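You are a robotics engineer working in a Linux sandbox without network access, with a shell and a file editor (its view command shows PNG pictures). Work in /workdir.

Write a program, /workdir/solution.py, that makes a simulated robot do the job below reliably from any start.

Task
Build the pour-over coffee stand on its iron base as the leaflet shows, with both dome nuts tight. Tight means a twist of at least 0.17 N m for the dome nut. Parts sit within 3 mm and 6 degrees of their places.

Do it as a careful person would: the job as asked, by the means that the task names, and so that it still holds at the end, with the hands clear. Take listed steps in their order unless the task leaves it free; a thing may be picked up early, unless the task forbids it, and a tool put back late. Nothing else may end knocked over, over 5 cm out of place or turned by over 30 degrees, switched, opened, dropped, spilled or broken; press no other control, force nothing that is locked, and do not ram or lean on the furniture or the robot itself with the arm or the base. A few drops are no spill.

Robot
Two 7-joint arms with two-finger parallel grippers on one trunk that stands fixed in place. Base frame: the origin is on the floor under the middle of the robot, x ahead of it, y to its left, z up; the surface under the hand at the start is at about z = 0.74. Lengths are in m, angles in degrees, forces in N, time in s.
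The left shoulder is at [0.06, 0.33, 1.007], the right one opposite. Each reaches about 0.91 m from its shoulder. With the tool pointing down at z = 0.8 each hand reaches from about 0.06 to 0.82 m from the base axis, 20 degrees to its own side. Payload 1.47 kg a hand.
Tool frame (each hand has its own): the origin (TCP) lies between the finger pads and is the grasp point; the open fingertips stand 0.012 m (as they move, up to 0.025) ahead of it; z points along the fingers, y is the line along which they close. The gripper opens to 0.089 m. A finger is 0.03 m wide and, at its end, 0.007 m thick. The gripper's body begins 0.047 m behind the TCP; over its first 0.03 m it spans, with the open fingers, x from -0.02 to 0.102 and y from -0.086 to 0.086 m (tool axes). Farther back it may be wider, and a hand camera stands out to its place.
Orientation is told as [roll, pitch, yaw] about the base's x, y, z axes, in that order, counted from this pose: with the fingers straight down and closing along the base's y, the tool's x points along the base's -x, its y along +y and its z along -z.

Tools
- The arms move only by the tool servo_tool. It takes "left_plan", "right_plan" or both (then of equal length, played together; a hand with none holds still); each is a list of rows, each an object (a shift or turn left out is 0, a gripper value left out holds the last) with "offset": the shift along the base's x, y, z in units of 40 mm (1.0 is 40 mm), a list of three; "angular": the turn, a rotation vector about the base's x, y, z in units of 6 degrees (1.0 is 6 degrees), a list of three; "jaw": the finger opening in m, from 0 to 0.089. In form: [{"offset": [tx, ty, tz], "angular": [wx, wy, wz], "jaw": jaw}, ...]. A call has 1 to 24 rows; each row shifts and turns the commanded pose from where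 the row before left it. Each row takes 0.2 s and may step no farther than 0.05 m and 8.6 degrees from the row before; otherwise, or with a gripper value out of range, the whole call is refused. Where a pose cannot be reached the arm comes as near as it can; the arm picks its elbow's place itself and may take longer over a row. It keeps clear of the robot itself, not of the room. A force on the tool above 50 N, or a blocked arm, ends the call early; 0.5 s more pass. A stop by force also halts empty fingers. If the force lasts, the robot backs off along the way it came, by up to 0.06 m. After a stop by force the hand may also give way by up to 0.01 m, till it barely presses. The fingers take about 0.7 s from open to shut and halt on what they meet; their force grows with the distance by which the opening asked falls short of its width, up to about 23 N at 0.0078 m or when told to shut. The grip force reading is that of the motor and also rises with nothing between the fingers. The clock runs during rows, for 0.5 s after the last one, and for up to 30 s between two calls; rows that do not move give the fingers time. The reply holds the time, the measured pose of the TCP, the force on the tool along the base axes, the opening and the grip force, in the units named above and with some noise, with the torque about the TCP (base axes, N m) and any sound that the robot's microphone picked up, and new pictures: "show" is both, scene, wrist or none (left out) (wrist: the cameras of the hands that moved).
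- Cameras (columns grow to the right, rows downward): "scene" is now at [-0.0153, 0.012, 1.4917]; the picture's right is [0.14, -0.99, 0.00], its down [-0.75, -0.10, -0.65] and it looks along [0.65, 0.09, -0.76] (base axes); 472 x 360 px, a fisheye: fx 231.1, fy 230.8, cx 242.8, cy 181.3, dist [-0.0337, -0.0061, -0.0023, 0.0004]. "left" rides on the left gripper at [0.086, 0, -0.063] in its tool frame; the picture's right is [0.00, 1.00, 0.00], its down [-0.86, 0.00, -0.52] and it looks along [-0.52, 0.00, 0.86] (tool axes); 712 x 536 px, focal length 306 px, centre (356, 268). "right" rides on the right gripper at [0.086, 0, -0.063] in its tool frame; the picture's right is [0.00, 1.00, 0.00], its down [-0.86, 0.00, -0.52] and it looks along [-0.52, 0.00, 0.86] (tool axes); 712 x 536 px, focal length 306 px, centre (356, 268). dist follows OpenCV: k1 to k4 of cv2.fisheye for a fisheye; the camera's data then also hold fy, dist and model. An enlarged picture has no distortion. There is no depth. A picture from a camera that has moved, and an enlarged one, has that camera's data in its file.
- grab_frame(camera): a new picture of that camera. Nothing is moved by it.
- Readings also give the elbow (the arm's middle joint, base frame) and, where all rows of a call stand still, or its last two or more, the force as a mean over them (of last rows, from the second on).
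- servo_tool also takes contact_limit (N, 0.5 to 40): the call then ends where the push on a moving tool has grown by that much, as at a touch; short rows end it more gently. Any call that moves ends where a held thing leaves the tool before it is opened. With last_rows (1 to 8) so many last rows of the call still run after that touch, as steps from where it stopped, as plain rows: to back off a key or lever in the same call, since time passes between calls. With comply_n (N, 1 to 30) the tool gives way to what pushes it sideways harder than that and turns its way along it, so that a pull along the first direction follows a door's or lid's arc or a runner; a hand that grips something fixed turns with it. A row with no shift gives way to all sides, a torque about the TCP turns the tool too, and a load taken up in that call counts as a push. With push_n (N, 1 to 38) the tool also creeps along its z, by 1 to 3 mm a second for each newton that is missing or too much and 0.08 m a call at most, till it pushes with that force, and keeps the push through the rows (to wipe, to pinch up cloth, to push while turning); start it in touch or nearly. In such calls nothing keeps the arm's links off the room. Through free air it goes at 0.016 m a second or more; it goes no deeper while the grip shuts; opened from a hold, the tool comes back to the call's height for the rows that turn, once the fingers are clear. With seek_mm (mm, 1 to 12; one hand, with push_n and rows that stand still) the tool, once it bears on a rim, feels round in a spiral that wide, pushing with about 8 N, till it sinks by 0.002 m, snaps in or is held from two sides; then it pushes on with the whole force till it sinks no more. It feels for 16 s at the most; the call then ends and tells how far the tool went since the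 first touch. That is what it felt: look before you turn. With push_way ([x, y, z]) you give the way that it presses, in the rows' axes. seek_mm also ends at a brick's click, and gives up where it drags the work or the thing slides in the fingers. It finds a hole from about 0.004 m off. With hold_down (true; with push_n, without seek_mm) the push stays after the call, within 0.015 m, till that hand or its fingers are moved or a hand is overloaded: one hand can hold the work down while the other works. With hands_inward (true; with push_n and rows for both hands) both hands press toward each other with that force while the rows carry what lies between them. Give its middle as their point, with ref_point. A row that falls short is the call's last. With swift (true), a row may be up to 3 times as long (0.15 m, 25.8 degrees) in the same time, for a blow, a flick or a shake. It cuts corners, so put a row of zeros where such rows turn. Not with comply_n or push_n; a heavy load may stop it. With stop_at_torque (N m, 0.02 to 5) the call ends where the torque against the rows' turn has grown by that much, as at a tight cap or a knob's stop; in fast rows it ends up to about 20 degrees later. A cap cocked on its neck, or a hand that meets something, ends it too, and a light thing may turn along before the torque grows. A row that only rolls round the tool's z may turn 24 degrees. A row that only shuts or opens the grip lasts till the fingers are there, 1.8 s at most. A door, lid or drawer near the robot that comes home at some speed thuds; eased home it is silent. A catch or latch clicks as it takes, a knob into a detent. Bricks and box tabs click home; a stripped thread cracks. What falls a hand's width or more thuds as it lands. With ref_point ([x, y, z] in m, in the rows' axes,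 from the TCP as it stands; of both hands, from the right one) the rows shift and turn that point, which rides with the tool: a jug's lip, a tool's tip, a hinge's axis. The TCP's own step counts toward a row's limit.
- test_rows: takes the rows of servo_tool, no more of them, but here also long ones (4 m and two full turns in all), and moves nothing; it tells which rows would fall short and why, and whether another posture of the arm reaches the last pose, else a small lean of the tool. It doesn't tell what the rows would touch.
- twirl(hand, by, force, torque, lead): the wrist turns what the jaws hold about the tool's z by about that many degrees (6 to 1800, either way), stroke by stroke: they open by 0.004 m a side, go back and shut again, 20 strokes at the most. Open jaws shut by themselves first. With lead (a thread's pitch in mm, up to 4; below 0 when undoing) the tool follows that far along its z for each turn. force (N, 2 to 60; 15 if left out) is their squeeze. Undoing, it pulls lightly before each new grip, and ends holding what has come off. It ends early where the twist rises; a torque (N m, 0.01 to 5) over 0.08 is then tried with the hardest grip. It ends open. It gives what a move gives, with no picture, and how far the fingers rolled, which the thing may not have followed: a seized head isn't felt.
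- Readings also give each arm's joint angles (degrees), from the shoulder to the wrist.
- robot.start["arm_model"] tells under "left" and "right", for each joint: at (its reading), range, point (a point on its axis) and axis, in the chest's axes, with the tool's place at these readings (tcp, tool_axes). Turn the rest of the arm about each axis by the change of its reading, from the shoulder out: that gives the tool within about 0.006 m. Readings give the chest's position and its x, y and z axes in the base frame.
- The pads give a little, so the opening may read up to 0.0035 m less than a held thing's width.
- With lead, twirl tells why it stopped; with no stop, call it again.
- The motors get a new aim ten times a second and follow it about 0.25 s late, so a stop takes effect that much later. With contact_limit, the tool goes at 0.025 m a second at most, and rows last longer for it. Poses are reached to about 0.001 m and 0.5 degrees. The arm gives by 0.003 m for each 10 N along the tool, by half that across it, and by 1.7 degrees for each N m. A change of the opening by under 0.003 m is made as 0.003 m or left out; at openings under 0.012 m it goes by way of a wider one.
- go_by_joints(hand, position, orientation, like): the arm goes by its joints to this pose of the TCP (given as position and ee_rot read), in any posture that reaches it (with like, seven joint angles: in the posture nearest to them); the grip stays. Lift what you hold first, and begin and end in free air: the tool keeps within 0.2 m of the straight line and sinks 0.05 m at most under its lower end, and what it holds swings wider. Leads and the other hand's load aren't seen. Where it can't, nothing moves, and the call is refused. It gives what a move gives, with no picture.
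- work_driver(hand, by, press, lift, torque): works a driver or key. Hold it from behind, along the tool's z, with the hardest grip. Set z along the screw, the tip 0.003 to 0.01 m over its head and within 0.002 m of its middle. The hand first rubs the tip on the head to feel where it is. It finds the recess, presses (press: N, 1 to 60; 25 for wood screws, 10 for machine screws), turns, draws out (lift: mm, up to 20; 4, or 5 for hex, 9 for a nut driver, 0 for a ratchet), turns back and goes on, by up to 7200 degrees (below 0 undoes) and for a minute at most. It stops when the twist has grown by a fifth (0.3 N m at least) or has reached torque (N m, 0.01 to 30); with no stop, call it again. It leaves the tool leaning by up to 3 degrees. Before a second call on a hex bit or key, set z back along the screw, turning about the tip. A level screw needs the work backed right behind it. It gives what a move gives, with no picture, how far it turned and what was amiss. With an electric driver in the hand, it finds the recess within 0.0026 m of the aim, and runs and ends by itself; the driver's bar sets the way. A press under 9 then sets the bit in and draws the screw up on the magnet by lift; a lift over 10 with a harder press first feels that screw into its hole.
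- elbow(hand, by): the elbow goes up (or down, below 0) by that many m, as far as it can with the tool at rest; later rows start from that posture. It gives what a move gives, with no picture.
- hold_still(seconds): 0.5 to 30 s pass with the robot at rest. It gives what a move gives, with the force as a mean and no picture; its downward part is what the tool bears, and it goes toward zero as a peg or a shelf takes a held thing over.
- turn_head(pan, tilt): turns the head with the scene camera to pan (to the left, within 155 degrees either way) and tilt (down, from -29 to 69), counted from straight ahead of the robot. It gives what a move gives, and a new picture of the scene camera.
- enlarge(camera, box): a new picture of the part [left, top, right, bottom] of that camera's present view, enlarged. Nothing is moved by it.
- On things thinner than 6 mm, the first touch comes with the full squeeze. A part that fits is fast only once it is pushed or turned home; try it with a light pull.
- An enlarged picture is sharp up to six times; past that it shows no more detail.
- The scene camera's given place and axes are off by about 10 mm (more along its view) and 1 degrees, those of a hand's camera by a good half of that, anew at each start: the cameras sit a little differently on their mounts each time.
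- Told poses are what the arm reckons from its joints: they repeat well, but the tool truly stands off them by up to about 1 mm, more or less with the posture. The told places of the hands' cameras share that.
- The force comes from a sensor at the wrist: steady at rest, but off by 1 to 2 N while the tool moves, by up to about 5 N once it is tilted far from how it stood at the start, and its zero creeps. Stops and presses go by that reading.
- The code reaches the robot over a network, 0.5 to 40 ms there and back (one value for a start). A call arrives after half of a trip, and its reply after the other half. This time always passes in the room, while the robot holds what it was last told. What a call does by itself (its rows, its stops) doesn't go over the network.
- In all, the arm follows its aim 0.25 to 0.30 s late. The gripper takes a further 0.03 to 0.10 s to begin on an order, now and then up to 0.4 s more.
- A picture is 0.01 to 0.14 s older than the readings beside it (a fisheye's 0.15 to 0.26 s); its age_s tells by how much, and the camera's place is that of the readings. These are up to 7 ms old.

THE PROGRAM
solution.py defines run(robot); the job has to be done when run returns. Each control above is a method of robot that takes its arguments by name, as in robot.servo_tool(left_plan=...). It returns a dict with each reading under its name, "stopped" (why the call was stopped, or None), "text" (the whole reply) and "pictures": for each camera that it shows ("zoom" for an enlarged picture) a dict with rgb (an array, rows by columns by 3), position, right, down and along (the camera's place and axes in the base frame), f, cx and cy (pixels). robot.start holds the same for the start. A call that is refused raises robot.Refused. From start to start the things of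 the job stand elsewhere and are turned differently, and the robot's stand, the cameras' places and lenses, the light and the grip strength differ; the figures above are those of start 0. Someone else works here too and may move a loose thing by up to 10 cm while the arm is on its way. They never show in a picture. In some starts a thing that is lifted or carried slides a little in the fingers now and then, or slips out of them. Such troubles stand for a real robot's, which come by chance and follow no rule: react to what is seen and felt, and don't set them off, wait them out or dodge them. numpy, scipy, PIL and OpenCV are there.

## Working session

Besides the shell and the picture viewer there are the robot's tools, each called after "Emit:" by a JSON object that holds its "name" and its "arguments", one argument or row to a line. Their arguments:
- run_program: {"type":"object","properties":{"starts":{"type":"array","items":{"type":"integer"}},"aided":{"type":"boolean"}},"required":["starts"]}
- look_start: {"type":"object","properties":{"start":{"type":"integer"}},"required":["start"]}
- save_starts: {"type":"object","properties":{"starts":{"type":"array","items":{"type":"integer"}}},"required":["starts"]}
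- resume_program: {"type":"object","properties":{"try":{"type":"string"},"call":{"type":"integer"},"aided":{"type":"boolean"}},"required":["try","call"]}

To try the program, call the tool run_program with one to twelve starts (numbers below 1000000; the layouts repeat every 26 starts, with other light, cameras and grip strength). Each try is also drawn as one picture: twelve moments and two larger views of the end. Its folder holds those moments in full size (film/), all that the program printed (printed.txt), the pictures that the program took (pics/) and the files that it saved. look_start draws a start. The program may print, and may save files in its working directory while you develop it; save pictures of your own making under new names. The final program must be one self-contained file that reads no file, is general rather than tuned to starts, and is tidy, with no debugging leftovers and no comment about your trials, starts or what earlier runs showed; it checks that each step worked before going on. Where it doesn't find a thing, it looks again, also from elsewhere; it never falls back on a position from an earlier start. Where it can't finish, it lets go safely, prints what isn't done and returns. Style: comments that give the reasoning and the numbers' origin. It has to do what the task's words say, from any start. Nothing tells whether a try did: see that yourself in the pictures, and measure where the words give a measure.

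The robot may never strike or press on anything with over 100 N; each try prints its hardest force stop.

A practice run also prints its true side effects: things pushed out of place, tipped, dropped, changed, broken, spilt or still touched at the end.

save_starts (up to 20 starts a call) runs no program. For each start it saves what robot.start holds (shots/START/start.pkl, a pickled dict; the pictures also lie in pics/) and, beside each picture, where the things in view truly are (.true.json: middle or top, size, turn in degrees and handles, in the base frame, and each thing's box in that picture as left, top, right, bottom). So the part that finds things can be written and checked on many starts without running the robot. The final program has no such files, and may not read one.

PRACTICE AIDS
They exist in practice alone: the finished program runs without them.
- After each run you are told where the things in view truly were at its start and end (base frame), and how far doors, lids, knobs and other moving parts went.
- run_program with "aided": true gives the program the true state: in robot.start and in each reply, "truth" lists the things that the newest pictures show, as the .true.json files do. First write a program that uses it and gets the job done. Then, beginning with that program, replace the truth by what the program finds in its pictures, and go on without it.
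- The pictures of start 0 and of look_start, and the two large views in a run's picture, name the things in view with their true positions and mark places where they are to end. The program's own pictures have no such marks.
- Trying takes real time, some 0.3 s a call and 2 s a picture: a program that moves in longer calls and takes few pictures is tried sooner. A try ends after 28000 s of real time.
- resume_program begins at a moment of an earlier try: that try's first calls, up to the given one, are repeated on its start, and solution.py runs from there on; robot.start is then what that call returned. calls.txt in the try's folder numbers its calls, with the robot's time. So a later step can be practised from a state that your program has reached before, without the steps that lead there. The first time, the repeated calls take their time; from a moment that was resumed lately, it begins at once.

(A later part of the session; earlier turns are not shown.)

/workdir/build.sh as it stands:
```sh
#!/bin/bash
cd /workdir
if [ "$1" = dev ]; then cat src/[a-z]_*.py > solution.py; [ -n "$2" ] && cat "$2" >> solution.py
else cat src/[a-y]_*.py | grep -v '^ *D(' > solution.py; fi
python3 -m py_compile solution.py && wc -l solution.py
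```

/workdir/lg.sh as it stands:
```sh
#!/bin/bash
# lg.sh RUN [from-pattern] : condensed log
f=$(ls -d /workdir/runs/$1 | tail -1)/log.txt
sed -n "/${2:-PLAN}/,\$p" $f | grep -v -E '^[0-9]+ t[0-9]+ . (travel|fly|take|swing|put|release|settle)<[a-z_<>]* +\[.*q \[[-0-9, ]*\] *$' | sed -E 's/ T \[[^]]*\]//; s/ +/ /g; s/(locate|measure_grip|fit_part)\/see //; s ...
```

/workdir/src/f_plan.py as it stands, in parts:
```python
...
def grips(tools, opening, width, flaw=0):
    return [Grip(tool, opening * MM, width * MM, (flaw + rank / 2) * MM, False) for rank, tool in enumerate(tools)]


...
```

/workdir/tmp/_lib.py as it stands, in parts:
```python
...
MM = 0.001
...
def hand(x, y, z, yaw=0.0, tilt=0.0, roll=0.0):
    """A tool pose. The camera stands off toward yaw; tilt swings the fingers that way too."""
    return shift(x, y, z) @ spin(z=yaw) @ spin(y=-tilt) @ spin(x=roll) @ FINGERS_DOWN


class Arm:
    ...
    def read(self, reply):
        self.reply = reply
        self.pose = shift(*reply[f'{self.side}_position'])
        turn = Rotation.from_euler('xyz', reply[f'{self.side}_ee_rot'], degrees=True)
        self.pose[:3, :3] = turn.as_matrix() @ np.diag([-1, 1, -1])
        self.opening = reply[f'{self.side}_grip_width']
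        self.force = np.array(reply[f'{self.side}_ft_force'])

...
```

```bash
cd /workdir && cat src_bak_0140/f_plan.py | sed -n 1,100p; grep -n "def hand_points" -A14 src_bak_0140/b_shapes.py
```

```text
# ---------------------------------------------------------------- choosing grips and ways

def pinch(radius, height, slope, depth):
    """Both ways to take a cone's wall: along the wall, with the tips this deep under the rim."""
    rim = shift(0, radius, height) @ spin(x=-slope) @ shift(z=tip_ahead(0) - depth)
    return [rim @ hand(0, 0, 0, yaw) for yaw in (0, 180)]


def tips_at(height, width, yaw=0, tilt=0):
    """The tool pose that has the fingertips at this height (mm) when they shut on this width."""
    return hand(0, 0, height * MM, yaw, tilt) @ shift(z=-tip_ahead(width * MM))


# For each kind: the tool's possible poses in the part's frame, further ones that serve only to
# move it to a free spot, the opening to come with, the least and greatest opening read when it
# is held, and the lift that takes it out of its place.
Grip = namedtuple('Grip', 'tools makeshifts opening widths lift')
GRIPS = {
    # Tilted by 35 degrees, the camera looks straight down past the post into the socket.
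    'post': Grip([hand(0, 0, 100 * MM, tilt=35)], [], 40 * MM, (12 * MM, 18 * MM), 40 * MM),
    # The tilt keeps the knuckles behind the posts, between which the beaker goes.
    'beaker': Grip([hand(0, 0, 75 * MM, tilt=tilt) for tilt in (35, 45, 15)], [],
                   82 * MM, (55 * MM, 63 * MM), 30 * MM),
    # Across the ring, with the tips 4 mm under it.
    'bridge': Grip([tips_at(-4, 70, yaw, tilt) for yaw in (0, 20, -20) for tilt in (0, 12)], [],
                   84 * MM, (65 * MM, 72 * MM), 30 * MM),
    # In line with the tool, to be twirled; the tips stay 2.5 mm over the table and the bridge.
    'nut': Grip([tips_at(2.5, 24)], [tips_at(6, 24, tilt=tilt) for tilt in (-15, 15)],
                40 * MM, (20 * MM, 26 * MM), 30 * MM),
    # Both cones are wider than the jaws. The filter ends only 13 mm above the dripper's rim.
    'dripper': Grip(pinch(43 * MM, 66 * MM, 20, 22 * MM), [], 28 * MM, (1.5 * MM, 9 * MM), 30 * MM),
    'filter': Grip(pinch(44.5 * MM, 64.8 * MM, 21, 9 * MM), [], 24 * MM, (1 * MM, 9 * MM), 30 * MM),
}
AMPLE = 10 * MM  # more room or reach than this makes a grip no better
BACK = shift(z=-25 * MM)  # the fingers come and go along their own line for this far


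def clearance(poses, points, things):
    """How near points that ride with the tool come to the things, over these tool poses."""
    return min(thing.gap(apply(pose, points)) for pose in poses for thing in things)


def best_turn(arm, kind, tool, pose, things):
    """(merit, turn about the part's axis) for the best way to hold a part that stands at the pose.

    The merit is the tightest of the margins: to other things, of the reach, of the wrist's range.
    """
    options = []
    for yaw in np.arange(0, 360, KINDS[kind].period or 15):
        low = pose @ spin(z=yaw) @ tool
        high = shift(z=GRIPS[kind].lift) @ low
        wrist = abs(wrap(heading(low[:3, 0]) - arm.bearing(low)))
        reach = min(arm.spare_reach(low), arm.spare_reach(high))
        merit = min(reach / 2, (135 - wrist) * 0.3 * MM, AMPLE)
        if merit > -AMPLE:
            merit = min(merit, clearance([low, low @ BACK, high], hand_points(GRIPS[kind].opening), things) - 2 * MM)
        options.append((merit - wrist * 0.01 * MM + min(reach, 0.1) / 100, yaw))
    return max(options)


Plan = namedtuple('Plan', 'merit arm tool pick_turn put_turn')


def holds(arms, kind, pose, things, seat=False):
    """For each arm and tool pose: the tool pose, with its merit and best turn at this pose."""
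    tools = GRIPS[kind].tools + ([] if seat else GRIPS[kind].makeshifts)
    return {(arm, rank): (tool, *best_turn(arm, kind, tool, pose, things))
            for arm in arms for rank, tool in enumerate(tools)}


def best_plan(at_start, at_end):
    """The arm and grip that do best both where a part stands and where it is to go."""
    plans = []
    for (arm, rank), (tool, second, put_turn) in at_end.items():
        _, first, pick_turn = at_start[arm, rank]
        merit = min(first, second) + (first + second) / 10 - rank * 0.5 * MM
        plans.append(Plan(merit, arm, tool, pick_turn, put_turn))
    return max(plans, key=lambda plan: plan.merit)


def free_spots(arms, near, area, table, things):
    """Poses on the bare table within reach of these arms, the roomiest and nearest first."""
    spots = []
    for x, y in itertools.product(np.arange(0.36, area[1], 0.03), np.arange(area[2], area[3], 0.03)):
        spot = shift(x, y, table)
        room = min(thing.gap(np.array([[x, y, table + 5 * MM], [x, y, table + 60 * MM]]), 0.09) for thing in things)
        reach = min(arm.spare_reach(spot @ hand(0, 0, 0.06)) for arm in arms)
        spots.append((min(room, reach + 0.06) - 0.05 * apart(spot, near), spot))
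    return [spot for _, spot in sorted(spots, key=lambda pair: -pair[0])[:8]]


def way_across(arm, goal, points, things):
    """The level part of the way to the goal: as low as leaves 12 mm to everything in between."""
    for height in np.arange(max(arm.aim[2, 3], goal[2, 3]), 1.2, 0.01):
        start, end = (shift(z=height - pose[2, 3]) @ pose for pose in (arm.aim, goal))
        count = 2 + int(apart(start, end) / 0.02 + np.linalg.norm(turn_between(start, end)) / 15)
        poses = [arm.leaned(pose) for pose in [start] + arm.line(end, count, start)]
        if clearance(poses, points, things) > 12 * MM:
111:def hand_points(opening):
112-    """The hand in the tool frame, as measured with the other hand's camera."""
113-    tip = tip_ahead(opening) / MM
114-    return filled(finger_blocks(opening) + [
115-        block(11, 55 + 0.37 * opening / MM, tip - 90, tip - 55),            # knuckles
116-        block(26, 54, -85, -47), block(39, 54, -160, -85),                  # body
117-        block(13, 18, -121, -77, x=-43),                                    # cable box
118-        block(25, 9, -125, -85, x=55), block(21, 17, -100, -55, x=91),      # bracket and camera
119-        block(50, 50, -260, -160)])                                         # wrist
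120-
121-
122-@functools.lru_cache(None)
123-def facets(kind):
124-    """For each solid piece of a shape: its box and the planes of its faces."""
125-    return [(piece.corners.min(0), piece.corners.max(0),
```

```bash
cd /workdir && python3 - <<'E'
import re
p='src/f_plan.py'; s=open(p).read()
s=s.replace("""    # The tilt keeps the knuckles behind the posts, between which the beaker goes.
    'beaker': grips([hand(0, 0, 75 * MM, tilt=tilt) for tilt in (35, 45, 15)], 82, 60)""","""    # The tilt keeps the knuckles clear of the posts, between which the beaker goes.
    'beaker': grips([hand(0, 0, 75 * MM, tilt=tilt) for tilt in (15, 35, 45)], 82, 60)""")
open(p,'w').write(s)
E
./build.sh dev; df -h /workdir | tail -1; du -sh runs
```

```text
1597 solution.py
/dev/vda        252G  2.4G   79G   3% /
943M	runs
```

Emit:
{"name": "run_program", "arguments": {
  "starts": [2,3,9,7],
  "aided": true
}}

```text
start 2: the program ran to its end; ended at 748 s after 307 calls; force stops 0; side effects: none; picture: runs/019_start2/film.png
truly, at the start (base frame, m): iron stand base middle [0.67, 0.042, 0.759], turned -88.0 degrees; walnut post middle [0.773, 0.021, 0.814], turned -95.0 degrees; walnut post middle [0.768, -0.039, 0.814], turned -95.0 degrees; glass beaker middle [0.402, 0.164, 0.786], turned -125.0 degrees; brass bridge middle [0.505, 0.039, 0.758], turned -92.0 degrees; teal dripper middle [0.508, -0.164, 0.773], turned 64.0 degrees; mesh filter middle [0.692, -0.145, 0.772], turned -97.0 degrees; dome nut middle [0.565, 0.223, 0.75], turned 71.0 degrees; dome nut middle [0.676, 0.2, 0.75], turned -177.0 degrees; crank grip middle [0.565, -0.288, 0.758], turned -90.0 degrees; bridge rest middle [0.505, 0.039, 0.747], turned -92.0 degrees;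 crank nut middle [0.645, -0.278, 0.749], turned -90.0 degrees; mill crank middle [0.565, -0.391, 0.751], turned -90.0 degrees; crank spacer middle [0.645, -0.335, 0.744], turned -90.0 degrees; spoked bearing ring middle [0.725, -0.298, 0.75], turned -90.0 degrees; grind setting ring middle [0.645, -0.4, 0.75], turned -90.0 degrees
truly, at the end (base frame, m): iron stand base middle [0.67, 0.042, 0.759], turned -88.0 degrees; walnut post middle [0.673, -0.033, 0.82], turned -89.0 degrees; walnut post middle [0.668, 0.118, 0.82], turned -91.0 degrees; glass beaker middle [0.671, 0.042, 0.8], turned -155.0 degrees; brass bridge middle [0.67, 0.042, 0.87], turned -89.0 degrees; teal dripper middle [0.671, 0.043, 0.895], turned 96.0 degrees; mesh filter middle [0.671, 0.041, 0.91], turned -97.0 degrees; dome nut middle [0.673, -0.033, 0.884], turned 15.0 degrees; dome nut middle [0.668, 0.118, 0.884], turned 85.0 degrees; brown carton back bottom flap middle [0.436, 0.67, 0.751], turned to 0.0 degrees (shut 90.0, open 0.0); brown carton back wall middle [0.525, 0.67, 0.751], turned to 178.0 degrees (shut 90.0, open 0.0); brown carton front bottom flap middle [0.436, 0.81, 0.742], turned to 0.0 degrees (shut 90.0, open 0.0); ring burr middle [0.56, -0.628, 0.75], turned -90.0 degrees; brown carton left bottom flap middle [0.44, 0.84, 0.748], turned to 0.0 degrees (shut 90.0, open 0.0); grounds drawer middle [0.597, -0.725, 0.762], turned -90.0 degrees; brown carton back top flap middle [0.614, 0.67, 0.751], turned to 0.0 degrees (shut 90.0, open 0.0)
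truly, parts that move: brown carton back bottom flap turns from 90 (shut) to 0 (open) degrees: 0 at the start, 0 to 0 on the way, 0 at the end; brown carton right bottom flap turns from 90 (shut) to 0 (open) degrees: -0 at the start, -0 to -0 on the way, -0 at the end; brown carton back wall turns from 90 (shut) to 0 (open) degrees: 178 at the start, 178 to 178 on the way, 178 at the end; brown carton right wall turns from 90 (shut) to 0 (open) degrees: 2 at the start, 2 to 2 on the way, 2 at the end; brown carton front bottom flap turns from 90 (shut) to 0 (open) degrees: 0 at the start, 0 to 0 on the way, 0 at the end; brown carton left bottom flap turns from 90 (shut) to 0 (open) degrees: 0 at the start, 0 to 0 on the way, 0 at the end; brown carton back top flap turns from 90 (shut) to 0 (open) degrees: 0 at the start, 0 to 0 on the way, 0 at the end; brown carton left wall turns from 90 (shut) to 0 (open) degrees: 2 at the start, 2 to 2 on the way, 2 at the end
The stand is built.

start 3: the program ran to its end; ended at 1144 s after 596 calls; force stops 0; side effects: none; picture: runs/019_start3/film.png
truly, at the start (base frame, m): iron stand base middle [0.665, 0.0, 0.759], turned -90.0 degrees; walnut post middle [0.776, 0.13, 0.814], turned -89.0 degrees; walnut post middle [0.777, 0.07, 0.814], turned -89.0 degrees; glass beaker middle [0.578, 0.195, 0.786], turned 95.0 degrees; brass bridge middle [0.515, -0.002, 0.758], turned -57.0 degrees; teal dripper middle [0.45, -0.16, 0.773], turned 178.0 degrees; mesh filter middle [0.688, -0.184, 0.772], turned -16.0 degrees; dome nut middle [0.456, 0.178, 0.75], turned 22.0 degrees; dome nut middle [0.692, 0.15, 0.75], turned 24.0 degrees; bridge rest middle [0.515, -0.002, 0.747], turned -57.0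 degrees; crank grip middle [0.565, -0.288, 0.758], turned -90.0 degrees; crank nut middle [0.645, -0.278, 0.749], turned -90.0 degrees; mill crank middle [0.565, -0.391, 0.751], turned -90.0 degrees; crank spacer middle [0.645, -0.335, 0.744], turned -90.0 degrees; red tape gun middle [0.569, 0.454, 0.769], turned 10.0 degrees; grind setting ring middle [0.645, -0.4, 0.75], turned -90.0 degrees
truly, at the end (base frame, m): iron stand base middle [0.665, 0.0, 0.759], turned -90.0 degrees; walnut post middle [0.665, 0.076, 0.82], turned -92.0 degrees; walnut post middle [0.665, -0.075, 0.82], turned -92.0 degrees; glass beaker middle [0.665, 0.0, 0.8], turned 53.0 degrees; brass bridge middle [0.664, 0.0, 0.87], turned -90.0 degrees; teal dripper middle [0.664, 0.001, 0.895], turned -139.0 degrees; mesh filter middle [0.663, 0.002, 0.91], turned -31.0 degrees; dome nut middle [0.665, -0.075, 0.884], turned -59.0 degrees; dome nut middle [0.665, 0.076, 0.884], turned 53.0 degrees; brown carton back bottom flap middle [0.436, 0.67, 0.751], turned to 0.0 degrees (shut 90.0, open 0.0); brown carton back wall middle [0.525, 0.67, 0.751], turned to 178.0 degrees (shut 90.0, open 0.0); brown carton front bottom flap middle [0.436, 0.81, 0.742], turned to 0.0 degrees (shut 90.0, open 0.0); ring burr middle [0.56, -0.628, 0.75], turned -90.0 degrees; brown carton left bottom flap middle [0.44, 0.84, 0.748], turned to 0.0 degrees (shut 90.0, open 0.0); grounds drawer middle [0.597, -0.725, 0.762], turned -90.0 degrees; brown carton back top flap middle [0.614, 0.67, 0.751], turned to 0.0 degrees (shut 90.0, open 0.0)
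truly, parts that move: brown carton back bottom flap turns from 90 (shut) to 0 (open) degrees: 0 at the start, 0 to 0 on the way, 0 at the end; brown carton right bottom flap turns from 90 (shut) to 0 (open) degrees: -0 at the start, -0 to -0 on the way, -0 at the end; brown carton back wall turns from 90 (shut) to 0 (open) degrees: 178 at the start, 178 to 178 on the way, 178 at the end; brown carton right wall turns from 90 (shut) to 0 (open) degrees: 2 at the start, 2 to 2 on the way, 2 at the end; brown carton front bottom flap turns from 90 (shut) to 0 (open) degrees: 0 at the start, 0 to 0 on the way, 0 at the end; brown carton left bottom flap turns from 90 (shut) to 0 (open) degrees: 0 at the start, 0 to 0 on the way, 0 at the end; brown carton back top flap turns from 90 (shut) to 0 (open) degrees: 0 at the start, 0 to 0 on the way, 0 at the end
Fitting the bridge: a part slipped out of the left hand.
Fitting the bridge: the bridge does not go into its place.
Fitting the nut: the nut is not where it was.
Fitting the nut: a part slipped out of the left hand.
Fitting the nut: a part slipped out of the left hand.
The stand is built.

start 9: the program ran to its end; ended at 693 s after 281 calls; force stops 0; side effects: none; picture: runs/019_start9/film.png
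truly, at the start (base frame, m): iron stand base middle [0.667, 0.114, 0.759], turned -94.0 degrees; walnut post middle [0.774, 0.221, 0.814], turned -91.0 degrees; walnut post middle [0.773, 0.161, 0.814], turned -91.0 degrees; glass beaker middle [0.7, 0.351, 0.786], turned -79.0 degrees; brass bridge middle [0.515, 0.138, 0.758], turned -94.0 degrees; teal dripper middle [0.493, -0.055, 0.773], turned 125.0 degrees; mesh filter middle [0.714, -0.085, 0.772], turned -112.0 degrees; dome nut middle [0.633, 0.253, 0.75], turned -55.0 degrees; dome nut middle [0.419, 0.17, 0.75], turned -53.0 degrees; crank grip middle [0.565, -0.188, 0.758], turned -90.0 degrees; crank nut middle [0.645, -0.178, 0.749], turned -90.0 degrees; mill crank middle [0.565, -0.291, 0.751], turned -90.0 degrees; crank spacer middle [0.645, -0.235, 0.744], turned -90.0 degrees; bridge rest middle [0.515, 0.138, 0.747], turned -94.0 degrees; grind setting ring middle [0.645, -0.3, 0.75], turned -90.0 degrees; spoked bearing ring middle [0.725, -0.198, 0.75], turned -90.0 degrees
truly, at the end (base frame, m): iron stand base middle [0.667, 0.114, 0.759], turned -94.0 degrees; walnut post middle [0.662, 0.038, 0.82], turned -95.0 degrees; walnut post middle [0.672, 0.189, 0.82], turned -95.0 degrees; glass beaker middle [0.668, 0.114, 0.8], turned -144.0 degrees; brass bridge middle [0.667, 0.114, 0.87], turned -93.0 degrees; teal dripper middle [0.667, 0.114, 0.895], turned 166.0 degrees; mesh filter middle [0.667, 0.114, 0.91], turned -114.0 degrees; dome nut middle [0.672, 0.189, 0.884], turned -168.0 degrees; dome nut middle [0.662, 0.038, 0.884], turned -65.0 degrees; brown carton back bottom flap middle [0.436, 0.77, 0.751], turned to 0.0 degrees (shut 90.0, open 0.0); brown carton back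 wall middle [0.525, 0.77, 0.751], turned to 178.0 degrees (shut 90.0, open 0.0); ring burr middle [0.56, -0.528, 0.75], turned -90.0 degrees; red tape gun middle [0.569, 0.554, 0.769], turned 10.0 degrees; grounds drawer middle [0.597, -0.625, 0.762], turned -90.0 degrees; brown carton front bottom flap middle [0.436, 0.91, 0.742], turned to 0.0 degrees (shut 90.0, open 0.0); brown carton back top flap middle [0.614, 0.77, 0.751], turned to 0.0 degrees (shut 90.0, open 0.0)
truly, parts that move: brown carton back bottom flap turns from 90 (shut) to 0 (open) degrees: 0 at the start, 0 to 0 on the way, 0 at the end; brown carton back wall turns from 90 (shut) to 0 (open) degrees: 178 at the start, 178 to 178 on the way, 178 at the end; brown carton front bottom flap turns from 90 (shut) to 0 (open) degrees: 0 at the start, 0 to 0 on the way, 0 at the end; brown carton back top flap turns from 90 (shut) to 0 (open) degrees: 0 at the start, 0 to 0 on the way, 0 at the end; brown carton right top flap turns from 90 (shut) to 0 (open) degrees: -0 at the start, -0 to -0 on the way, -0 at the end; brown carton right wall turns from 90 (shut) to 0 (open) degrees: 2 at the start, 2 to 2 on the way, 2 at the end
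The stand is built.

start 7: the program ran to its end; ended at 787 s after 350 calls; force stops 0; side effects: none; picture: runs/019_start7/film.png
truly, at the start (base frame, m): iron stand base middle [0.663, 0.022, 0.759], turned -86.0 degrees; walnut post middle [0.763, 0.017, 0.814], turned -90.0 degrees; walnut post middle [0.763, -0.043, 0.814], turned -90.0 degrees; glass beaker middle [0.491, 0.196, 0.786], turned -43.0 degrees; brass bridge middle [0.553, 0.031, 0.758], turned -89.0 degrees; teal dripper middle [0.609, -0.163, 0.773], turned -144.0 degrees; mesh filter middle [0.751, -0.197, 0.772], turned -102.0 degrees; dome nut middle [0.449, 0.073, 0.75], turned -108.0 degrees; dome nut middle [0.393, 0.169, 0.75], turned -114.0 degrees; crank grip middle [0.565, -0.288, 0.758], turned -90.0 degrees; bridge rest middle [0.553, 0.031, 0.747], turned -89.0 degrees; crank nut middle [0.645, -0.278, 0.749], turned -90.0 degrees; mill crank middle [0.565, -0.391, 0.751], turned -90.0 degrees; crank spacer middle [0.645, -0.335, 0.744], turned -90.0 degrees; red tape gun middle [0.569, 0.454, 0.769], turned 10.0 degrees; grind setting ring middle [0.645, -0.4, 0.75], turned -90.0 degrees
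truly, at the end (base frame, m): iron stand base middle [0.663, 0.022, 0.759], turned -86.0 degrees; walnut post middle [0.668, -0.053, 0.82], turned -86.0 degrees; walnut post middle [0.658, 0.098, 0.82], turned -89.0 degrees; glass beaker middle [0.663, 0.022, 0.8], turned -88.0 degrees; brass bridge middle [0.662, 0.023, 0.87], turned -86.0 degrees; teal dripper middle [0.662, 0.023, 0.895], turned -126.0 degrees; mesh filter middle [0.663, 0.021, 0.91], turned -71.0 degrees; dome nut middle [0.668, -0.053, 0.884], turned -132.0 degrees; dome nut middle [0.658, 0.098, 0.884], turned -129.0 degrees; brown carton back bottom flap middle [0.436, 0.67, 0.751], turned to 0.0 degrees (shut 90.0, open 0.0); brown carton back wall middle [0.525, 0.67, 0.751], turned to 178.0 degrees (shut 90.0, open 0.0); brown carton front bottom flap middle [0.436, 0.81, 0.742], turned to 0.0 degrees (shut 90.0, open 0.0); ring burr middle [0.56, -0.628, 0.75], turned -90.0 degrees; brown carton left bottom flap middle [0.44, 0.84, 0.748], turned to 0.0 degrees (shut 90.0, open 0.0); grounds drawer middle [0.597, -0.725, 0.762], turned -90.0 degrees; brown carton back top flap middle [0.614, 0.67, 0.751], turned to 0.0 degrees (shut 90.0, open 0.0)
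truly, parts that move: brown carton back bottom flap turns from 90 (shut) to 0 (open) degrees: 0 at the start, 0 to 0 on the way, 0 at the end; brown carton right bottom flap turns from 90 (shut) to 0 (open) degrees: -0 at the start, -0 to -0 on the way, -0 at the end; brown carton back wall turns from 90 (shut) to 0 (open) degrees: 178 at the start, 178 to 178 on the way, 178 at the end; brown carton front bottom flap turns from 90 (shut) to 0 (open) degrees: 0 at the start, 0 to 0 on the way, 0 at the end; brown carton left bottom flap turns from 90 (shut) to 0 (open) degrees: 0 at the start, 0 to 0 on the way, 0 at the end; brown carton back top flap turns from 90 (shut) to 0 (open) degrees: 0 at the start, 0 to 0 on the way, 0 at the end; brown carton right wall turns from 90 (shut) to 0 (open) degrees: 2 at the start, 2 to 2 on the way, 2 at the end
Fitting the nut: a part slipped out of the right hand.
The stand is built.
```

```bash
cd /workdir; rm -rf runs/019*/pics; for r in 2 3 9 7; do echo == $r; grep -h "^PLAN\|TROUBLE\|^FOUND\|  left\|  dip\|GRIP\|SITS\|^real" runs/019_start$r/log.txt | cut -c1-140; done
```

```text
== 2
PLAN post right 5.1 grip 0 270 270 (768.6 -37.1 748.0) yaw 85.4 lean 0.0 
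  GRIP [-0.7 -0.3 -0. ] [0.1 0.4 0. ]
  dip -5.4
  left True True -0.61 [-0.92 -0.67]
  SITS post 0.95 191 (-0.1 0.1 0.4) yaw -0.2 lean 0.2
PLAN post left 12.6 grip 0 0 270 (773.5 20.6 747.0) yaw -5.2 lean 0.0 
  GRIP [ 1.1 -0.2 -1.1] [-0.1  0.1 -0.1]
  dip -1.8
  left True True 1.73 [1.39 0.52]
  SITS post 0.94 202 (-0.1 -0.1 0.5) yaw 0.6 lean 0.2
PLAN beaker left 12.8 grip 0 330 210 (402.3 165.0 740.2) yaw 1.7 lean 0.0 
  GRIP [-0.1 -0.2  0.5] [ 0.  -0.1  0. ]
  left True True 1.04 [ 0.62 -0.1 ]
  SITS beaker 0.87 727 (0.1 -0.4 1.3) yaw 0.5 lean 0.2
PLAN bridge left 11.3 grip 0 180 180 (505.6 39.4 753.7) yaw 87.6 lean 0.0 
  GRIP [ 0.1 -0.2 -0.4] [ 0.1 -0.   0.2]
  left True True 0.77 [ 0.59 -0.25]
  SITS bridge 0.98 442 (0.6 -0.3 0.8) yaw 0.1 lean 0.5
PLAN nut left 13.2 grip 0 345 330 (565.2 224.6 740.2) yaw -0.1 lean 0.0 relay (410.0 112.0 739.6) yaw 0.0 lean 0.0
  GRIP [0.  0.1 0.1] [-0.  -0.6 -0. ]
PLAN nut right 10.0 grip 0 45 120 (410.1 112.4 739.6) yaw 0.0 lean 0.0 
  GRIP [ 0.  -0.2 -0.1] [ 0.  -1.2  0. ]
  left True True 7.03 [ 0.12 -0.07]
  SITS nut 0.89 116 (-0.2 -0.1 0.9) yaw 0.2 lean 0.9
PLAN nut left 10.4 grip 0 60 75 (675.5 201.0 739.6) yaw -0.4 lean 0.0 
  GRIP [ 0.6 -0.3 -0.3] [ 0.  -0.1  0. ]
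  left True True 7.62 [ 0.51 -0.3 ]
  SITS nut 0.77 123 (0.0 0.1 0.3) yaw 0.0 lean 0.6
PLAN dripper left 12.7 grip 0 345 105 (507.9 -164.8 739.4) yaw -1.2 lean 0.0 
  GRIP [-0.7  0.2 -0.4] [-0.1 -0.8  0. ]
  left True True 1.3 [-0.09  0.06]
  SITS dripper 0.73 762 (0.2 0.3 1.1) yaw -0.2 lean 0.8
PLAN filter right 12.3 grip 0 90 75 (692.0 -145.5 739.5) yaw 0.5 lean 0.0 
  GRIP [-2.4 -0.5  0.4] [ 0.   0.7 -0. ]
  left True True 0.93 [ 0.74 -1.62]
  SITS filter 0.95 579 (-0.8 0.6 1.2) yaw -0.1 lean 0.1
  SITS base 1.0 134 (0.0 -0.0 -0.2) yaw -0.1 lean 0.2
  SITS post 1.0 18 (-0.0 0.0 -0.0) yaw -0.1 lean 0.1
  SITS post 0.95 20 (0.0 -0.0 -0.0) yaw -0.1 lean 0.3
  SITS beaker 0.96 126 (0.1 0.1 3.7) yaw -0.0 lean 1.4
  SITS bridge 0.95 105 (-0.1 0.0 0.3) yaw -0.1 lean 0.4
  SITS nut 0.93 27 (0.1 0.1 0.4) yaw 0.0 lean 0.2
  SITS nut 0.83 30 (-0.0 0.1 0.6) yaw -0.0 lean 0.1
  SITS dripper 0.95 39 (0.0 0.0 -0.8) yaw 0.0 lean 0.4
  SITS filter 0.97 213 (-0.6 0.2 0.9) yaw 0.1 lean 0.3
real 1217 cpu 37 MB 327
== 3
PLAN post left 5.6 grip 0 0 270 (776.5 70.3 747.8) yaw 2.4 lean 0.0 
  GRIP [ 0.1 -0.4 -0.2] [-0.  -0.2 -0. ]
  dip -2.5
  left True True 1.17 [1.93 0.85]
  SITS post 0.98 202 (-0.2 -0.3 0.8) yaw 0.5 lean 0.1
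PLAN post left 12.9 grip 0 0 270 (775.7 130.5 747.2) yaw 0.3 lean 0.0 
  GRIP [-1.3 -0.2  1.2] [-0.   0.4 -0. ]
  dip -3.2
  left True True 1.78 [ 0.49 -0.2 ]
  SITS post 0.96 189 (-0.1 -0.0 0.4) yaw -0.5 lean 0.1
PLAN beaker left 12.7 grip 0 345 210 (577.6 194.6 739.6) yaw -0.7 lean 0.0 
  GRIP [-0.1  0.3  0.2] [-0.  -0.3 -0. ]
  left True True 1.29 [ 0.53 -0.77]
  SITS beaker 0.92 727 (0.3 -0.6 1.2) yaw -0.1 lean 0.1
PLAN bridge left 11.3 grip 1 180 180 (514.8 -1.7 753.7) yaw 123.1 lean 0.0 
TROUBLE a part slipped out of the left hand
PLAN bridge right 10.5 grip 0 180 0 (515.0 -1.7 752.5) yaw -56.8 lean 0.0 
  GRIP [-0.7  0.4  3.4] [-0.   0.5 -0. ]
  left True True 20.68 [ 0.62 -0.49]
  GRIP [-0.1  0.1  0. ] [ 0.   0.2 -0. ]
  left True True 20.74 [0.31 0.04]
  GRIP [ 0.  -0.  -0.1] [ 0.   0.2 -0.1]
  left True True 21.17 [-0.01  0.19]
  GRIP [-0.2  0.   0.1] [0.  0.1 0.1]
  left True True 20.88 [0.32 0.34]
  GRIP [-0. -0. -0.] [-0.   0.1  0.2]
  left True True 21.27 [0.41 0.47]
TROUBLE the bridge does not go into its place
  GRIP [-0.1  0.   0. ] [ 0.   0.2 -1. ]
FOUND bridge (409.8 -26.5 739.2) yaw -6.4 lean 0.0 0.84 was (409.8 -26.9 739.0) yaw 0.0 lean 0.0
PLAN bridge right 3.9 grip 8 0 0 (409.8 -26.5 739.2) yaw -6.4 lean 0.0 
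  GRIP [-0.2  0.1  0.4] [-0.   0.2 -0.1]
  left True True 1.21 [1.41 0.03]
  SITS bridge 0.97 454 (-0.6 -0.4 0.5) yaw 0.1 lean 0.6
PLAN nut right 10.3 grip 0 45 285 (455.5 178.2 739.7) yaw 0.5 lean 0.0 
TROUBLE the nut is not where it was
FOUND nut (468.6 252.8 739.9) yaw 45.8 lean 0.0 0.89 was (455.5 178.2 739.9) yaw 45.5 lean 0.0
PLAN nut right 7.5 grip 0 15 285 (468.6 252.8 739.9) yaw 45.8 lean 0.0 
  GRIP [0.6 0.3 0.3] [-0.  -2.4 -0. ]
  left True True 6.36 [0.03 0.31]
  SITS nut 0.91 135 (-0.1 0.0 0.7) yaw 0.3 lean 0.8
PLAN nut left 10.2 grip 0 285 255 (691.0 149.8 739.8) yaw -0.6 lean 0.0 
TROUBLE a part slipped out of the left hand
FOUND nut (675.3 131.2 740.6) yaw -75.1 lean 0.0 0.85 was (691.2 149.1 740.1) yaw -75.1 lean 0.0
PLAN nut left 10.5 grip 1 150 345 (675.3 131.2 740.6) yaw -75.1 lean 0.0 relay (450.0 212.0 738.7) yaw 0.0 lean 0.0
TROUBLE a part slipped out of the left hand
FOUND nut (651.3 138.6 740.6) yaw 76.2 lean 0.0 0.83 was (675.6 131.5 740.1) yaw 75.8 lean 0.0
PLAN nut left 9.5 grip 2 255 345 (651.3 138.6 740.6) yaw 76.2 lean 0.0 relay (510.0 192.0 738.7) yaw 0.0 lean 0.0
  GRIP [-0.  -0.4 -0.4] [ 0.1 -0.3  0. ]
PLAN nut left 10.4 grip 0 345 255 (510.1 192.8 739.0) yaw 0.0 lean 0.0 
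  GRIP [ 0.6  0.3 -0.9] [-0.   0.5  0. ]
  left True True 7.57 [-0.21  0.06]
  SITS nut 0.87 120 (0.2 0.2 0.5) yaw -0.0 lean 0.5
PLAN dripper right 12.7 grip 0 30 345 (449.7 -159.9 739.1) yaw 3.2 lean 0.0 
  GRIP [-1.6  0.1  9.2] [ 0.2  0.1 -0. ]
  left True True 11.06 [1.08 0.81]
  GRIP [ 0.3  0.3 -0.6] [ 0.2 -0.3 -0. ]
  dip -6.0
  left True True -1.47 [-0.58 -0.29]
  SITS dripper 0.76 791 (0.3 0.8 1.0) yaw -0.3 lean 1.1
PLAN filter right 12.3 grip 0 90 0 (687.7 -185.1 739.4) yaw -0.6 lean 0.0 
  GRIP [-0.1 -0.7  0.8] [ 0.2 -0.2  0. ]
  left True True -0.17 [0.18 0.38]
  SITS filter 0.92 598 (0.7 2.1 0.5) yaw -0.4 lean 0.3
  SITS base 1.0 151 (0.0 -0.0 -0.1) yaw 0.0 lean 0.1
  SITS post 1.0 24 (0.0 -0.0 0.0) yaw -0.2 lean 0.2
  SITS post 1.0 24 (-0.0 0.1 -0.0) yaw 0.2 lean 0.2
  SITS beaker 0.93 136 (0.1 0.1 3.1) yaw 0.0 lean 1.2
  SITS bridge 0.97 118 (-0.1 0.1 -0.6) yaw 0.1 lean 0.3
  SITS nut 0.88 34 (-0.0 -0.0 0.6) yaw -0.0 lean 0.1
  SITS nut 0.84 37 (0.0 -0.0 -0.4) yaw -0.0 lean 0.1
  SITS dripper 0.75 51 (0.1 0.1 -1.4) yaw -0.1 lean 0.5
  SITS filter 0.92 236 (0.8 0.7 -0.2) yaw 0.1 lean 0.7
real 1658 cpu 64 MB 327
== 9
PLAN post left 5.4 grip 0 0 270 (773.6 220.9 748.0) yaw -0.7 lean 0.0 
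  GRIP [-0.2 -1.  -0.4] [-0.1  0.1 -0.1]
  dip -2.4
  left True True 1.42 [0.67 0.95]
  SITS post 0.98 197 (-0.1 -0.1 0.4) yaw 0.4 lean 0.1
PLAN post left 13.0 grip 0 0 270 (773.2 161.0 748.0) yaw -0.3 lean 0.0 
  GRIP [-1.5 -0.6  1.6] [-0.1  0.3 -0.1]
  dip -4.0
  left True True -1.02 [0.7  0.44]
  SITS post 0.93 192 (-0.2 0.3 0.3) yaw 0.2 lean 0.2
PLAN beaker left 12.7 grip 0 0 210 (699.1 350.9 740.2) yaw -0.5 lean 0.0 
  GRIP [-0.4  0.1 -0.1] [-0.  -0.1 -0. ]
  left True True 1.24 [ 0.69 -0.09]
  SITS beaker 0.92 725 (-0.1 0.1 1.4) yaw 0.5 lean 0.1
PLAN bridge left 11.2 grip 0 180 180 (514.9 138.2 754.0) yaw 85.7 lean 0.0 
  GRIP [-0.3 -0.2 -0. ] [0.1 0.4 0.1]
  left True True 1.21 [ 0.4  -0.61]
  SITS bridge 0.98 436 (0.9 -0.3 0.7) yaw 0.1 lean 0.7
PLAN nut left 10.1 grip 0 330 75 (419.2 170.9 740.4) yaw -1.0 lean 0.0 
  GRIP [-0.6  0.   0. ] [-0.   1.1 -0. ]
  left True True 7.57 [ 1.06 -0.2 ]
  SITS nut 0.79 131 (-0.0 -0.1 1.4) yaw -0.1 lean 0.7
PLAN nut left 10.3 grip 0 90 90 (633.0 253.0 740.2) yaw -0.1 lean 0.0 
  GRIP [-0.  -0.2  1. ] [ 0.  -2.2  0. ]
  left True True 6.97 [ 0.16 -0.54]
  SITS nut 0.86 121 (-0.1 0.1 0.4) yaw 0.1 lean 0.8
PLAN dripper left 12.9 grip 0 330 105 (493.2 -54.2 739.6) yaw -0.5 lean 0.0 
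  GRIP [-0.6  0.4 -0. ] [ 0.2 -0.6 -0. ]
  left True True 0.78 [ 0.25 -0.47]
  SITS dripper 0.83 758 (-0.1 -0.4 0.5) yaw 0.1 lean 0.1
PLAN filter right 12.0 grip 0 105 90 (714.8 -84.2 739.6) yaw -0.7 lean 0.0 
  GRIP [ 0.7 -0.9  0.3] [ 0.1 -0.8 -0. ]
  left True True -0.14 [0.06 0.18]
  SITS filter 0.94 565 (0.1 0.8 0.7) yaw 0.4 lean 0.2
  SITS base 0.97 153 (-0.0 0.0 -0.0) yaw -0.1 lean 0.1
  SITS post 1.0 24 (0.0 -0.0 -0.0) yaw -0.2 lean 0.2
  SITS post 0.96 24 (-0.0 0.0 0.0) yaw 0.2 lean 0.2
  SITS beaker 0.91 138 (-0.1 0.2 3.0) yaw -0.1 lean 0.9
  SITS bridge 0.96 124 (0.1 -0.0 0.2) yaw 0.5 lean 0.7
  SITS nut 0.91 34 (0.0 -0.0 0.6) yaw -0.0 lean 0.1
  SITS nut 0.77 35 (-0.0 0.0 -0.4) yaw 0.0 lean 0.0
  SITS dripper 0.85 41 (0.0 -0.0 -1.1) yaw -0.0 lean 0.5
  SITS filter 0.94 216 (-0.1 0.2 0.3) yaw 0.1 lean 0.3
real 1157 cpu 23 MB 329
== 7
PLAN post right 5.1 grip 0 0 270 (762.8 -42.9 748.0) yaw -0.4 lean 0.0 
  GRIP [-0.5 -0.3  0.3] [0.1 0.3 0. ]
  dip -2.2
  left True True 24.32 [0.77 1.03]
  GRIP [ 0.4 -0.   1. ] [ 0.  -1.5  0. ]
  dip -3.3
  left True True -0.26 [-0.8   0.34]
  SITS post 0.94 198 (-0.0 0.3 0.4) yaw 0.3 lean 0.2
PLAN post left 12.6 grip 0 0 270 (763.0 17.2 746.6) yaw -1.1 lean 0.0 
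  GRIP [-0.6  0.2  0.7] [-0.1  0.5 -0. ]
  dip -2.3
  left True True 0.66 [ 1.28 -0.15]
  SITS post 0.97 203 (-0.1 -0.2 0.6) yaw 0.3 lean 0.1
PLAN beaker left 12.8 grip 0 345 210 (491.0 196.4 740.2) yaw 1.9 lean 0.0 
  GRIP [-0.6  0.2  0.7] [0.1 0.2 0. ]
  left True True 0.67 [ 0.35 -0.96]
  SITS beaker 0.88 729 (0.3 -0.8 1.1) yaw -0.7 lean 0.2
PLAN bridge left 2.2 grip 2 180 180 (552.6 30.8 753.6) yaw 91.4 lean 0.0 
  GRIP [0.2 0.  2.7] [-0.2  0.1 -4.3]
  left True True 0.46 [ 0.44 -0.18]
  SITS bridge 0.96 444 (0.3 -0.4 0.4) yaw -0.2 lean 0.6
PLAN nut right 10.1 grip 0 45 105 (448.7 73.2 740.1) yaw 0.2 lean 0.0 
TROUBLE a part slipped out of the right hand
PLAN nut right 10.1 grip 0 0 105 (445.6 71.6 740.9) yaw 45.9 lean 0.0 
  GRIP [-0.1 -0.1  1.3] [ 0.  -2.1  0. ]
  left True True 6.59 [0.75 0.48]
  SITS nut 0.88 124 (-0.3 0.0 0.8) yaw 0.1 lean 0.8
PLAN nut left 10.4 grip 0 330 60 (391.8 168.9 739.4) yaw 0.7 lean 0.0 
  GRIP [0.5 0.1 0.1] [-0.   0.1 -0. ]
  left True True 6.97 [ 1.36 -0.29]
  SITS nut 0.81 129 (0.1 0.0 1.0) yaw 0.0 lean 0.7
PLAN dripper right 12.5 grip 0 60 165 (608.0 -162.1 739.0) yaw -0.2 lean 0.0 
  GRIP [-0.9  0.4  0.3] [ 0.1 -0.2 -0. ]
  left True True 0.35 [-0.53  0.25]
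  SITS dripper 0.84 769 (0.2 1.5 0.6) yaw -0.0 lean 0.2
PLAN filter right 12.5 grip 0 45 0 (749.8 -196.0 738.2) yaw 0.7 lean 0.0 
  GRIP [-0.2 -1.1  1. ] [ 0.2 -0.5  0. ]
  left True True 5.06 [-0.56  0.15]
  SITS filter 0.9 605 (-1.5 1.2 1.4) yaw 0.6 lean 0.0
  SITS base 0.99 141 (0.1 -0.0 -0.2) yaw -0.0 lean 0.3
  SITS post 1.0 18 (0.0 0.1 0.0) yaw 0.3 lean 0.2
  SITS post 1.0 22 (-0.0 -0.1 0.0) yaw -0.2 lean 0.3
  SITS beaker 0.95 128 (0.1 0.1 3.3) yaw -0.0 lean 1.5
  SITS bridge 0.9 125 (-0.1 -0.1 0.0) yaw -0.5 lean 0.2
  SITS nut 0.9 31 (-0.2 -0.1 0.3) yaw -0.0 lean 0.2
  SITS nut 0.73 33 (0.0 0.1 0.8) yaw -0.0 lean 0.1
  SITS dripper 0.81 52 (-0.0 0.0 -0.6) yaw 0.0 lean 0.6
  SITS filter 0.89 223 (-0.9 0.1 0.5) yaw -0.1 lean 0.8
real 1310 cpu 28 MB 327
```

View /workdir/runs/019_start3/film.png

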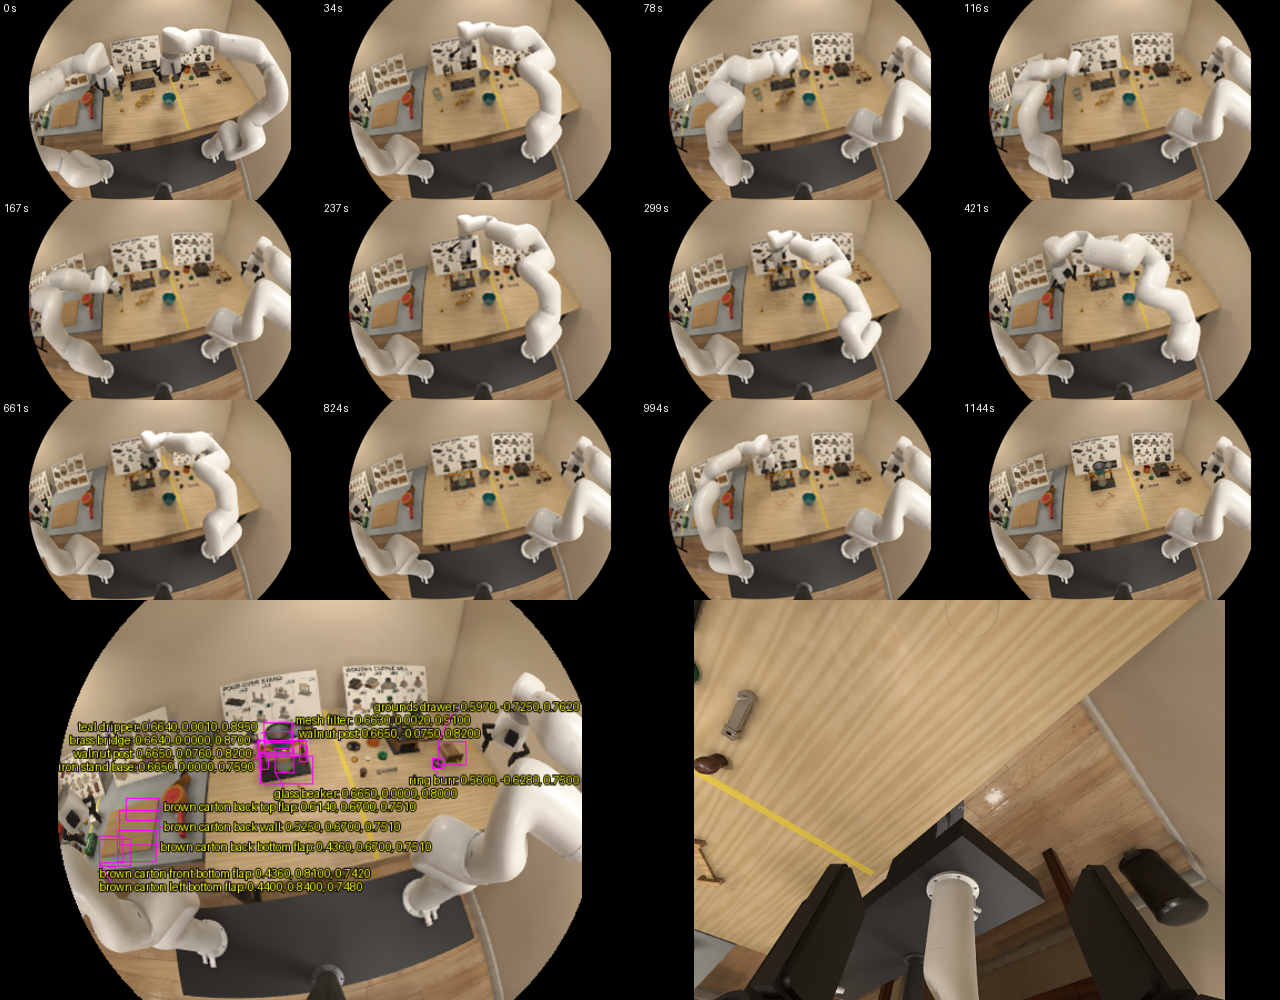

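```bash
cd /workdir && W=260 ./lg.sh 019_start3 "PLAN bridge right 10.5" | sed -n 1,48p
```

```text
PLAN bridge right 10.5 grip 0 180 0 (515.0 -1.7 752.5) yaw -56.8 lean 0.0 
 fit#55 bridge v[53, 54] sup 0.99 n 425 moved [ 0.3 -0.2 0.9] (515.3 -1.9 753.3) yaw 123.2 lean 0.0
196 t258 R feel<take  [515.1, -1.8, 792.1] F [-0.2, 0.1, 0.2] jaw 84.0/0 q [33, 30, 2, 106, -1, 43, -86] 
197 t260 R feel<take  [515.7, -1.8, 767.3] F [-0.3, 0.2, 0.1] jaw 84.0/0 q [33, 33, 2, 106, -1, 40, -86] 
 fit#56 take/see bridge v[55] sup 1.00 n 160 moved [ 0.3 -0.2 0. ] (515.6 -2.1 753.4) yaw 123.2 lean 0.0
199 t262 R set_jaw<take [515.8, -1.8, 767.3] F [-0.3, 0.2, -0.1] jaw 69.9/27 q [33, 33, 2, 106, -1, 40, -86] 
 fit#57 put/measure_grip bridge v[56] sup 0.37 n 132 moved [ 0.4 -0.5 -1.8] (664.5 -26.7 897.0) yaw 90.5 lean 2.3
 fit#58 put/measure_grip bridge v[56] sup 0.54 n 136 moved [0.4 0.4 0.6] (664.5 -26.7 895.4) yaw 90.3 lean 0.5
 fit#59 put/measure_grip bridge v[56] sup 0.52 n 136 moved [ 0.4 -0.1 -0.4] (664.5 -26.7 895.5) yaw 90.7 lean 0.6
 fit#60 put/measure_grip bridge v[56] sup 0.52 n 136 moved [0.3 1.9 1.6] (664.5 -26.7 895.5) yaw 90.7 lean 0.6
 GRIP [-0.7 0.4 3.4] [-0. 0.5 -0. ]
 fit#61 base v[56] sup 0.57 n 161 moved [ 0.1 -1.6 -0.1] (665.2 -0.9 738.5) yaw 90.2 lean 0.0
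206 t274 R feel<put  [666.0, -0.9, 902.6] F [-0.1, -0.1, -1.7] jaw 69.5/28 q [30, 52, -4, 49, 3, 78, -63] STOP touch13 
 left True True 20.68 [ 0.62 -0.49]
 fit#62 put/measure_grip bridge v[57] sup 0.53 n 136 moved [ 0.1 -0. -0. ] (664.8 -26.3 899.9) yaw 90.3 lean 0.3
 fit#63 put/measure_grip bridge v[57] sup 0.53 n 136 moved [ 0.1 -0. -0. ] (664.8 -26.3 899.9) yaw 90.3 lean 0.3
 fit#64 put/measure_grip bridge v[57] sup 0.54 n 136 moved [ 0.1 0.3 -0. ] (664.8 -26.3 899.9) yaw 90.2 lean 0.3
 fit#65 put/measure_grip bridge v[57] sup 0.53 n 136 moved [ 0.1 -0.3 -1.1] (664.8 -26.3 899.9) yaw 90.2 lean 0.3
 GRIP [-0.1 0.1 0. ] [ 0. 0.2 -0. ]
 fit#66 base v[57] sup 0.59 n 169 moved [-0.4 -1.2 -0. ] (664.9 -1.1 738.5) yaw 90.2 lean 0.0
211 t281 R feel<put  [665.2, -0.5, 902.7] F [0.0, 0.5, -1.5] jaw 69.5/27 q [30, 52, -3, 49, 2, 78, -62] STOP touch13 
 left True True 20.74 [0.31 0.04]
 fit#67 put/measure_grip bridge v[58] sup 0.51 n 136 moved [-0. 0.1 0.1] (664.4 -26.1 899.4) yaw 90.3 lean 0.1
 fit#68 put/measure_grip bridge v[58] sup 0.51 n 136 moved [-0. 0.1 0.1] (664.4 -26.1 899.4) yaw 90.3 lean 0.1
 fit#69 put/measure_grip bridge v[58] sup 0.52 n 137 moved [0. 2.1 1.8] (664.5 -26.4 899.2) yaw 90.1 lean 0.3
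 fit#70 put/measure_grip bridge v[58] sup 0.51 n 136 moved [-0. 1.6 2. ] (664.4 -26.2 899.3) yaw 90.2 lean 0.1
 GRIP [ 0. -0. -0.1] [ 0. 0.2 -0.1]
 fit#71 base v[58] sup 0.57 n 167 moved [ 0.1 -0.9 -0.2] (665.0 -1.0 738.3) yaw 90.2 lean 0.0
216 t288 R feel<put  [665.0, -0.3, 902.8] F [-0.1, 0.0, -1.5] jaw 69.5/27 q [30, 52, -3, 49, 2, 79, -62] STOP touch13 
 left True True 21.17 [-0.01 0.19]
 fit#72 put/measure_grip bridge v[59] sup 0.51 n 137 moved [ 0. -0.1 -0.1] (665.0 -26.4 898.6) yaw 90.1 lean 0.2
 fit#73 put/measure_grip bridge v[59] sup 0.51 n 137 moved [ 0. -0.1 -0.1] (665.0 -26.4 898.6) yaw 90.1 lean 0.2
 fit#74 put/measure_grip bridge v[59] sup 0.53 n 137 moved [ 0. 0.3 -0.2] (665.0 -26.4 898.6) yaw 90.1 lean 0.2
 fit#75 put/measure_grip bridge v[59] sup 0.52 n 137 moved [-0. -0.3 -0.1] (665.0 -26.4 898.6) yaw 89.9 lean 0.4
 GRIP [-0.2 0. 0.1] [0. 0.1 0.1]
 fit#76 base v[59] sup 0.59 n 164 moved [ 0.1 -0.6 0.2] (665.0 -0.6 738.5) yaw 90.2 lean 0.0
221 t295 R feel<put  [665.4, 0.4, 902.8] F [-0.3, 0.3, -1.6] jaw 69.5/27 q [30, 52, -2, 48, 1, 79, -62] STOP touch14 
 left True True 20.88 [0.32 0.34]
 fit#77 put/measure_grip bridge v[60] sup 0.50 n 137 moved [-0. 0. 0.] (664.4 -25.5 899.2) yaw 89.9 lean 0.3
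 fit#78 put/measure_grip bridge v[60] sup 0.50 n 137 moved [-0. 0. 0.] (664.4 -25.5 899.2) yaw 89.9 lean 0.3
 fit#79 put/measure_grip bridge v[60] sup 0.52 n 137 moved [-0.1 -0.5 -0.9] (664.4 -25.4 899.3) yaw 90.0 lean 0.5
 fit#80 put/measure_grip bridge v[60] sup 0.46 n 145 moved [0.2 0.1 0.4] (664.6 -25.4 902.7) yaw 89.2 lean 9.3
 GRIP [-0. -0. -0.] [-0. 0.1 0.2]
 fit#81 base v[60] sup 0.59 n 165 moved [-0. -1.2 -0.2] (665.0 -0.9 738.2) yaw 90.2 lean 0.0
226 t302 R feel<put  [665.5, 0.3, 902.9] F [-0.2, 0.1, -1.6] jaw 69.5/28 q [29, 53, -2, 47, 0, 80, -62] STOP touch14 
 left True True 21.27 [0.41 0.47]
TROUBLE the bridge does not go into its place
 fit#82 set_aside/measure_grip bridge v[61] sup 0.48 n 136 moved [-0.1 -0. -0. ] (410.2 -27.0 763.6) yaw 1.3 lean 0.2
```

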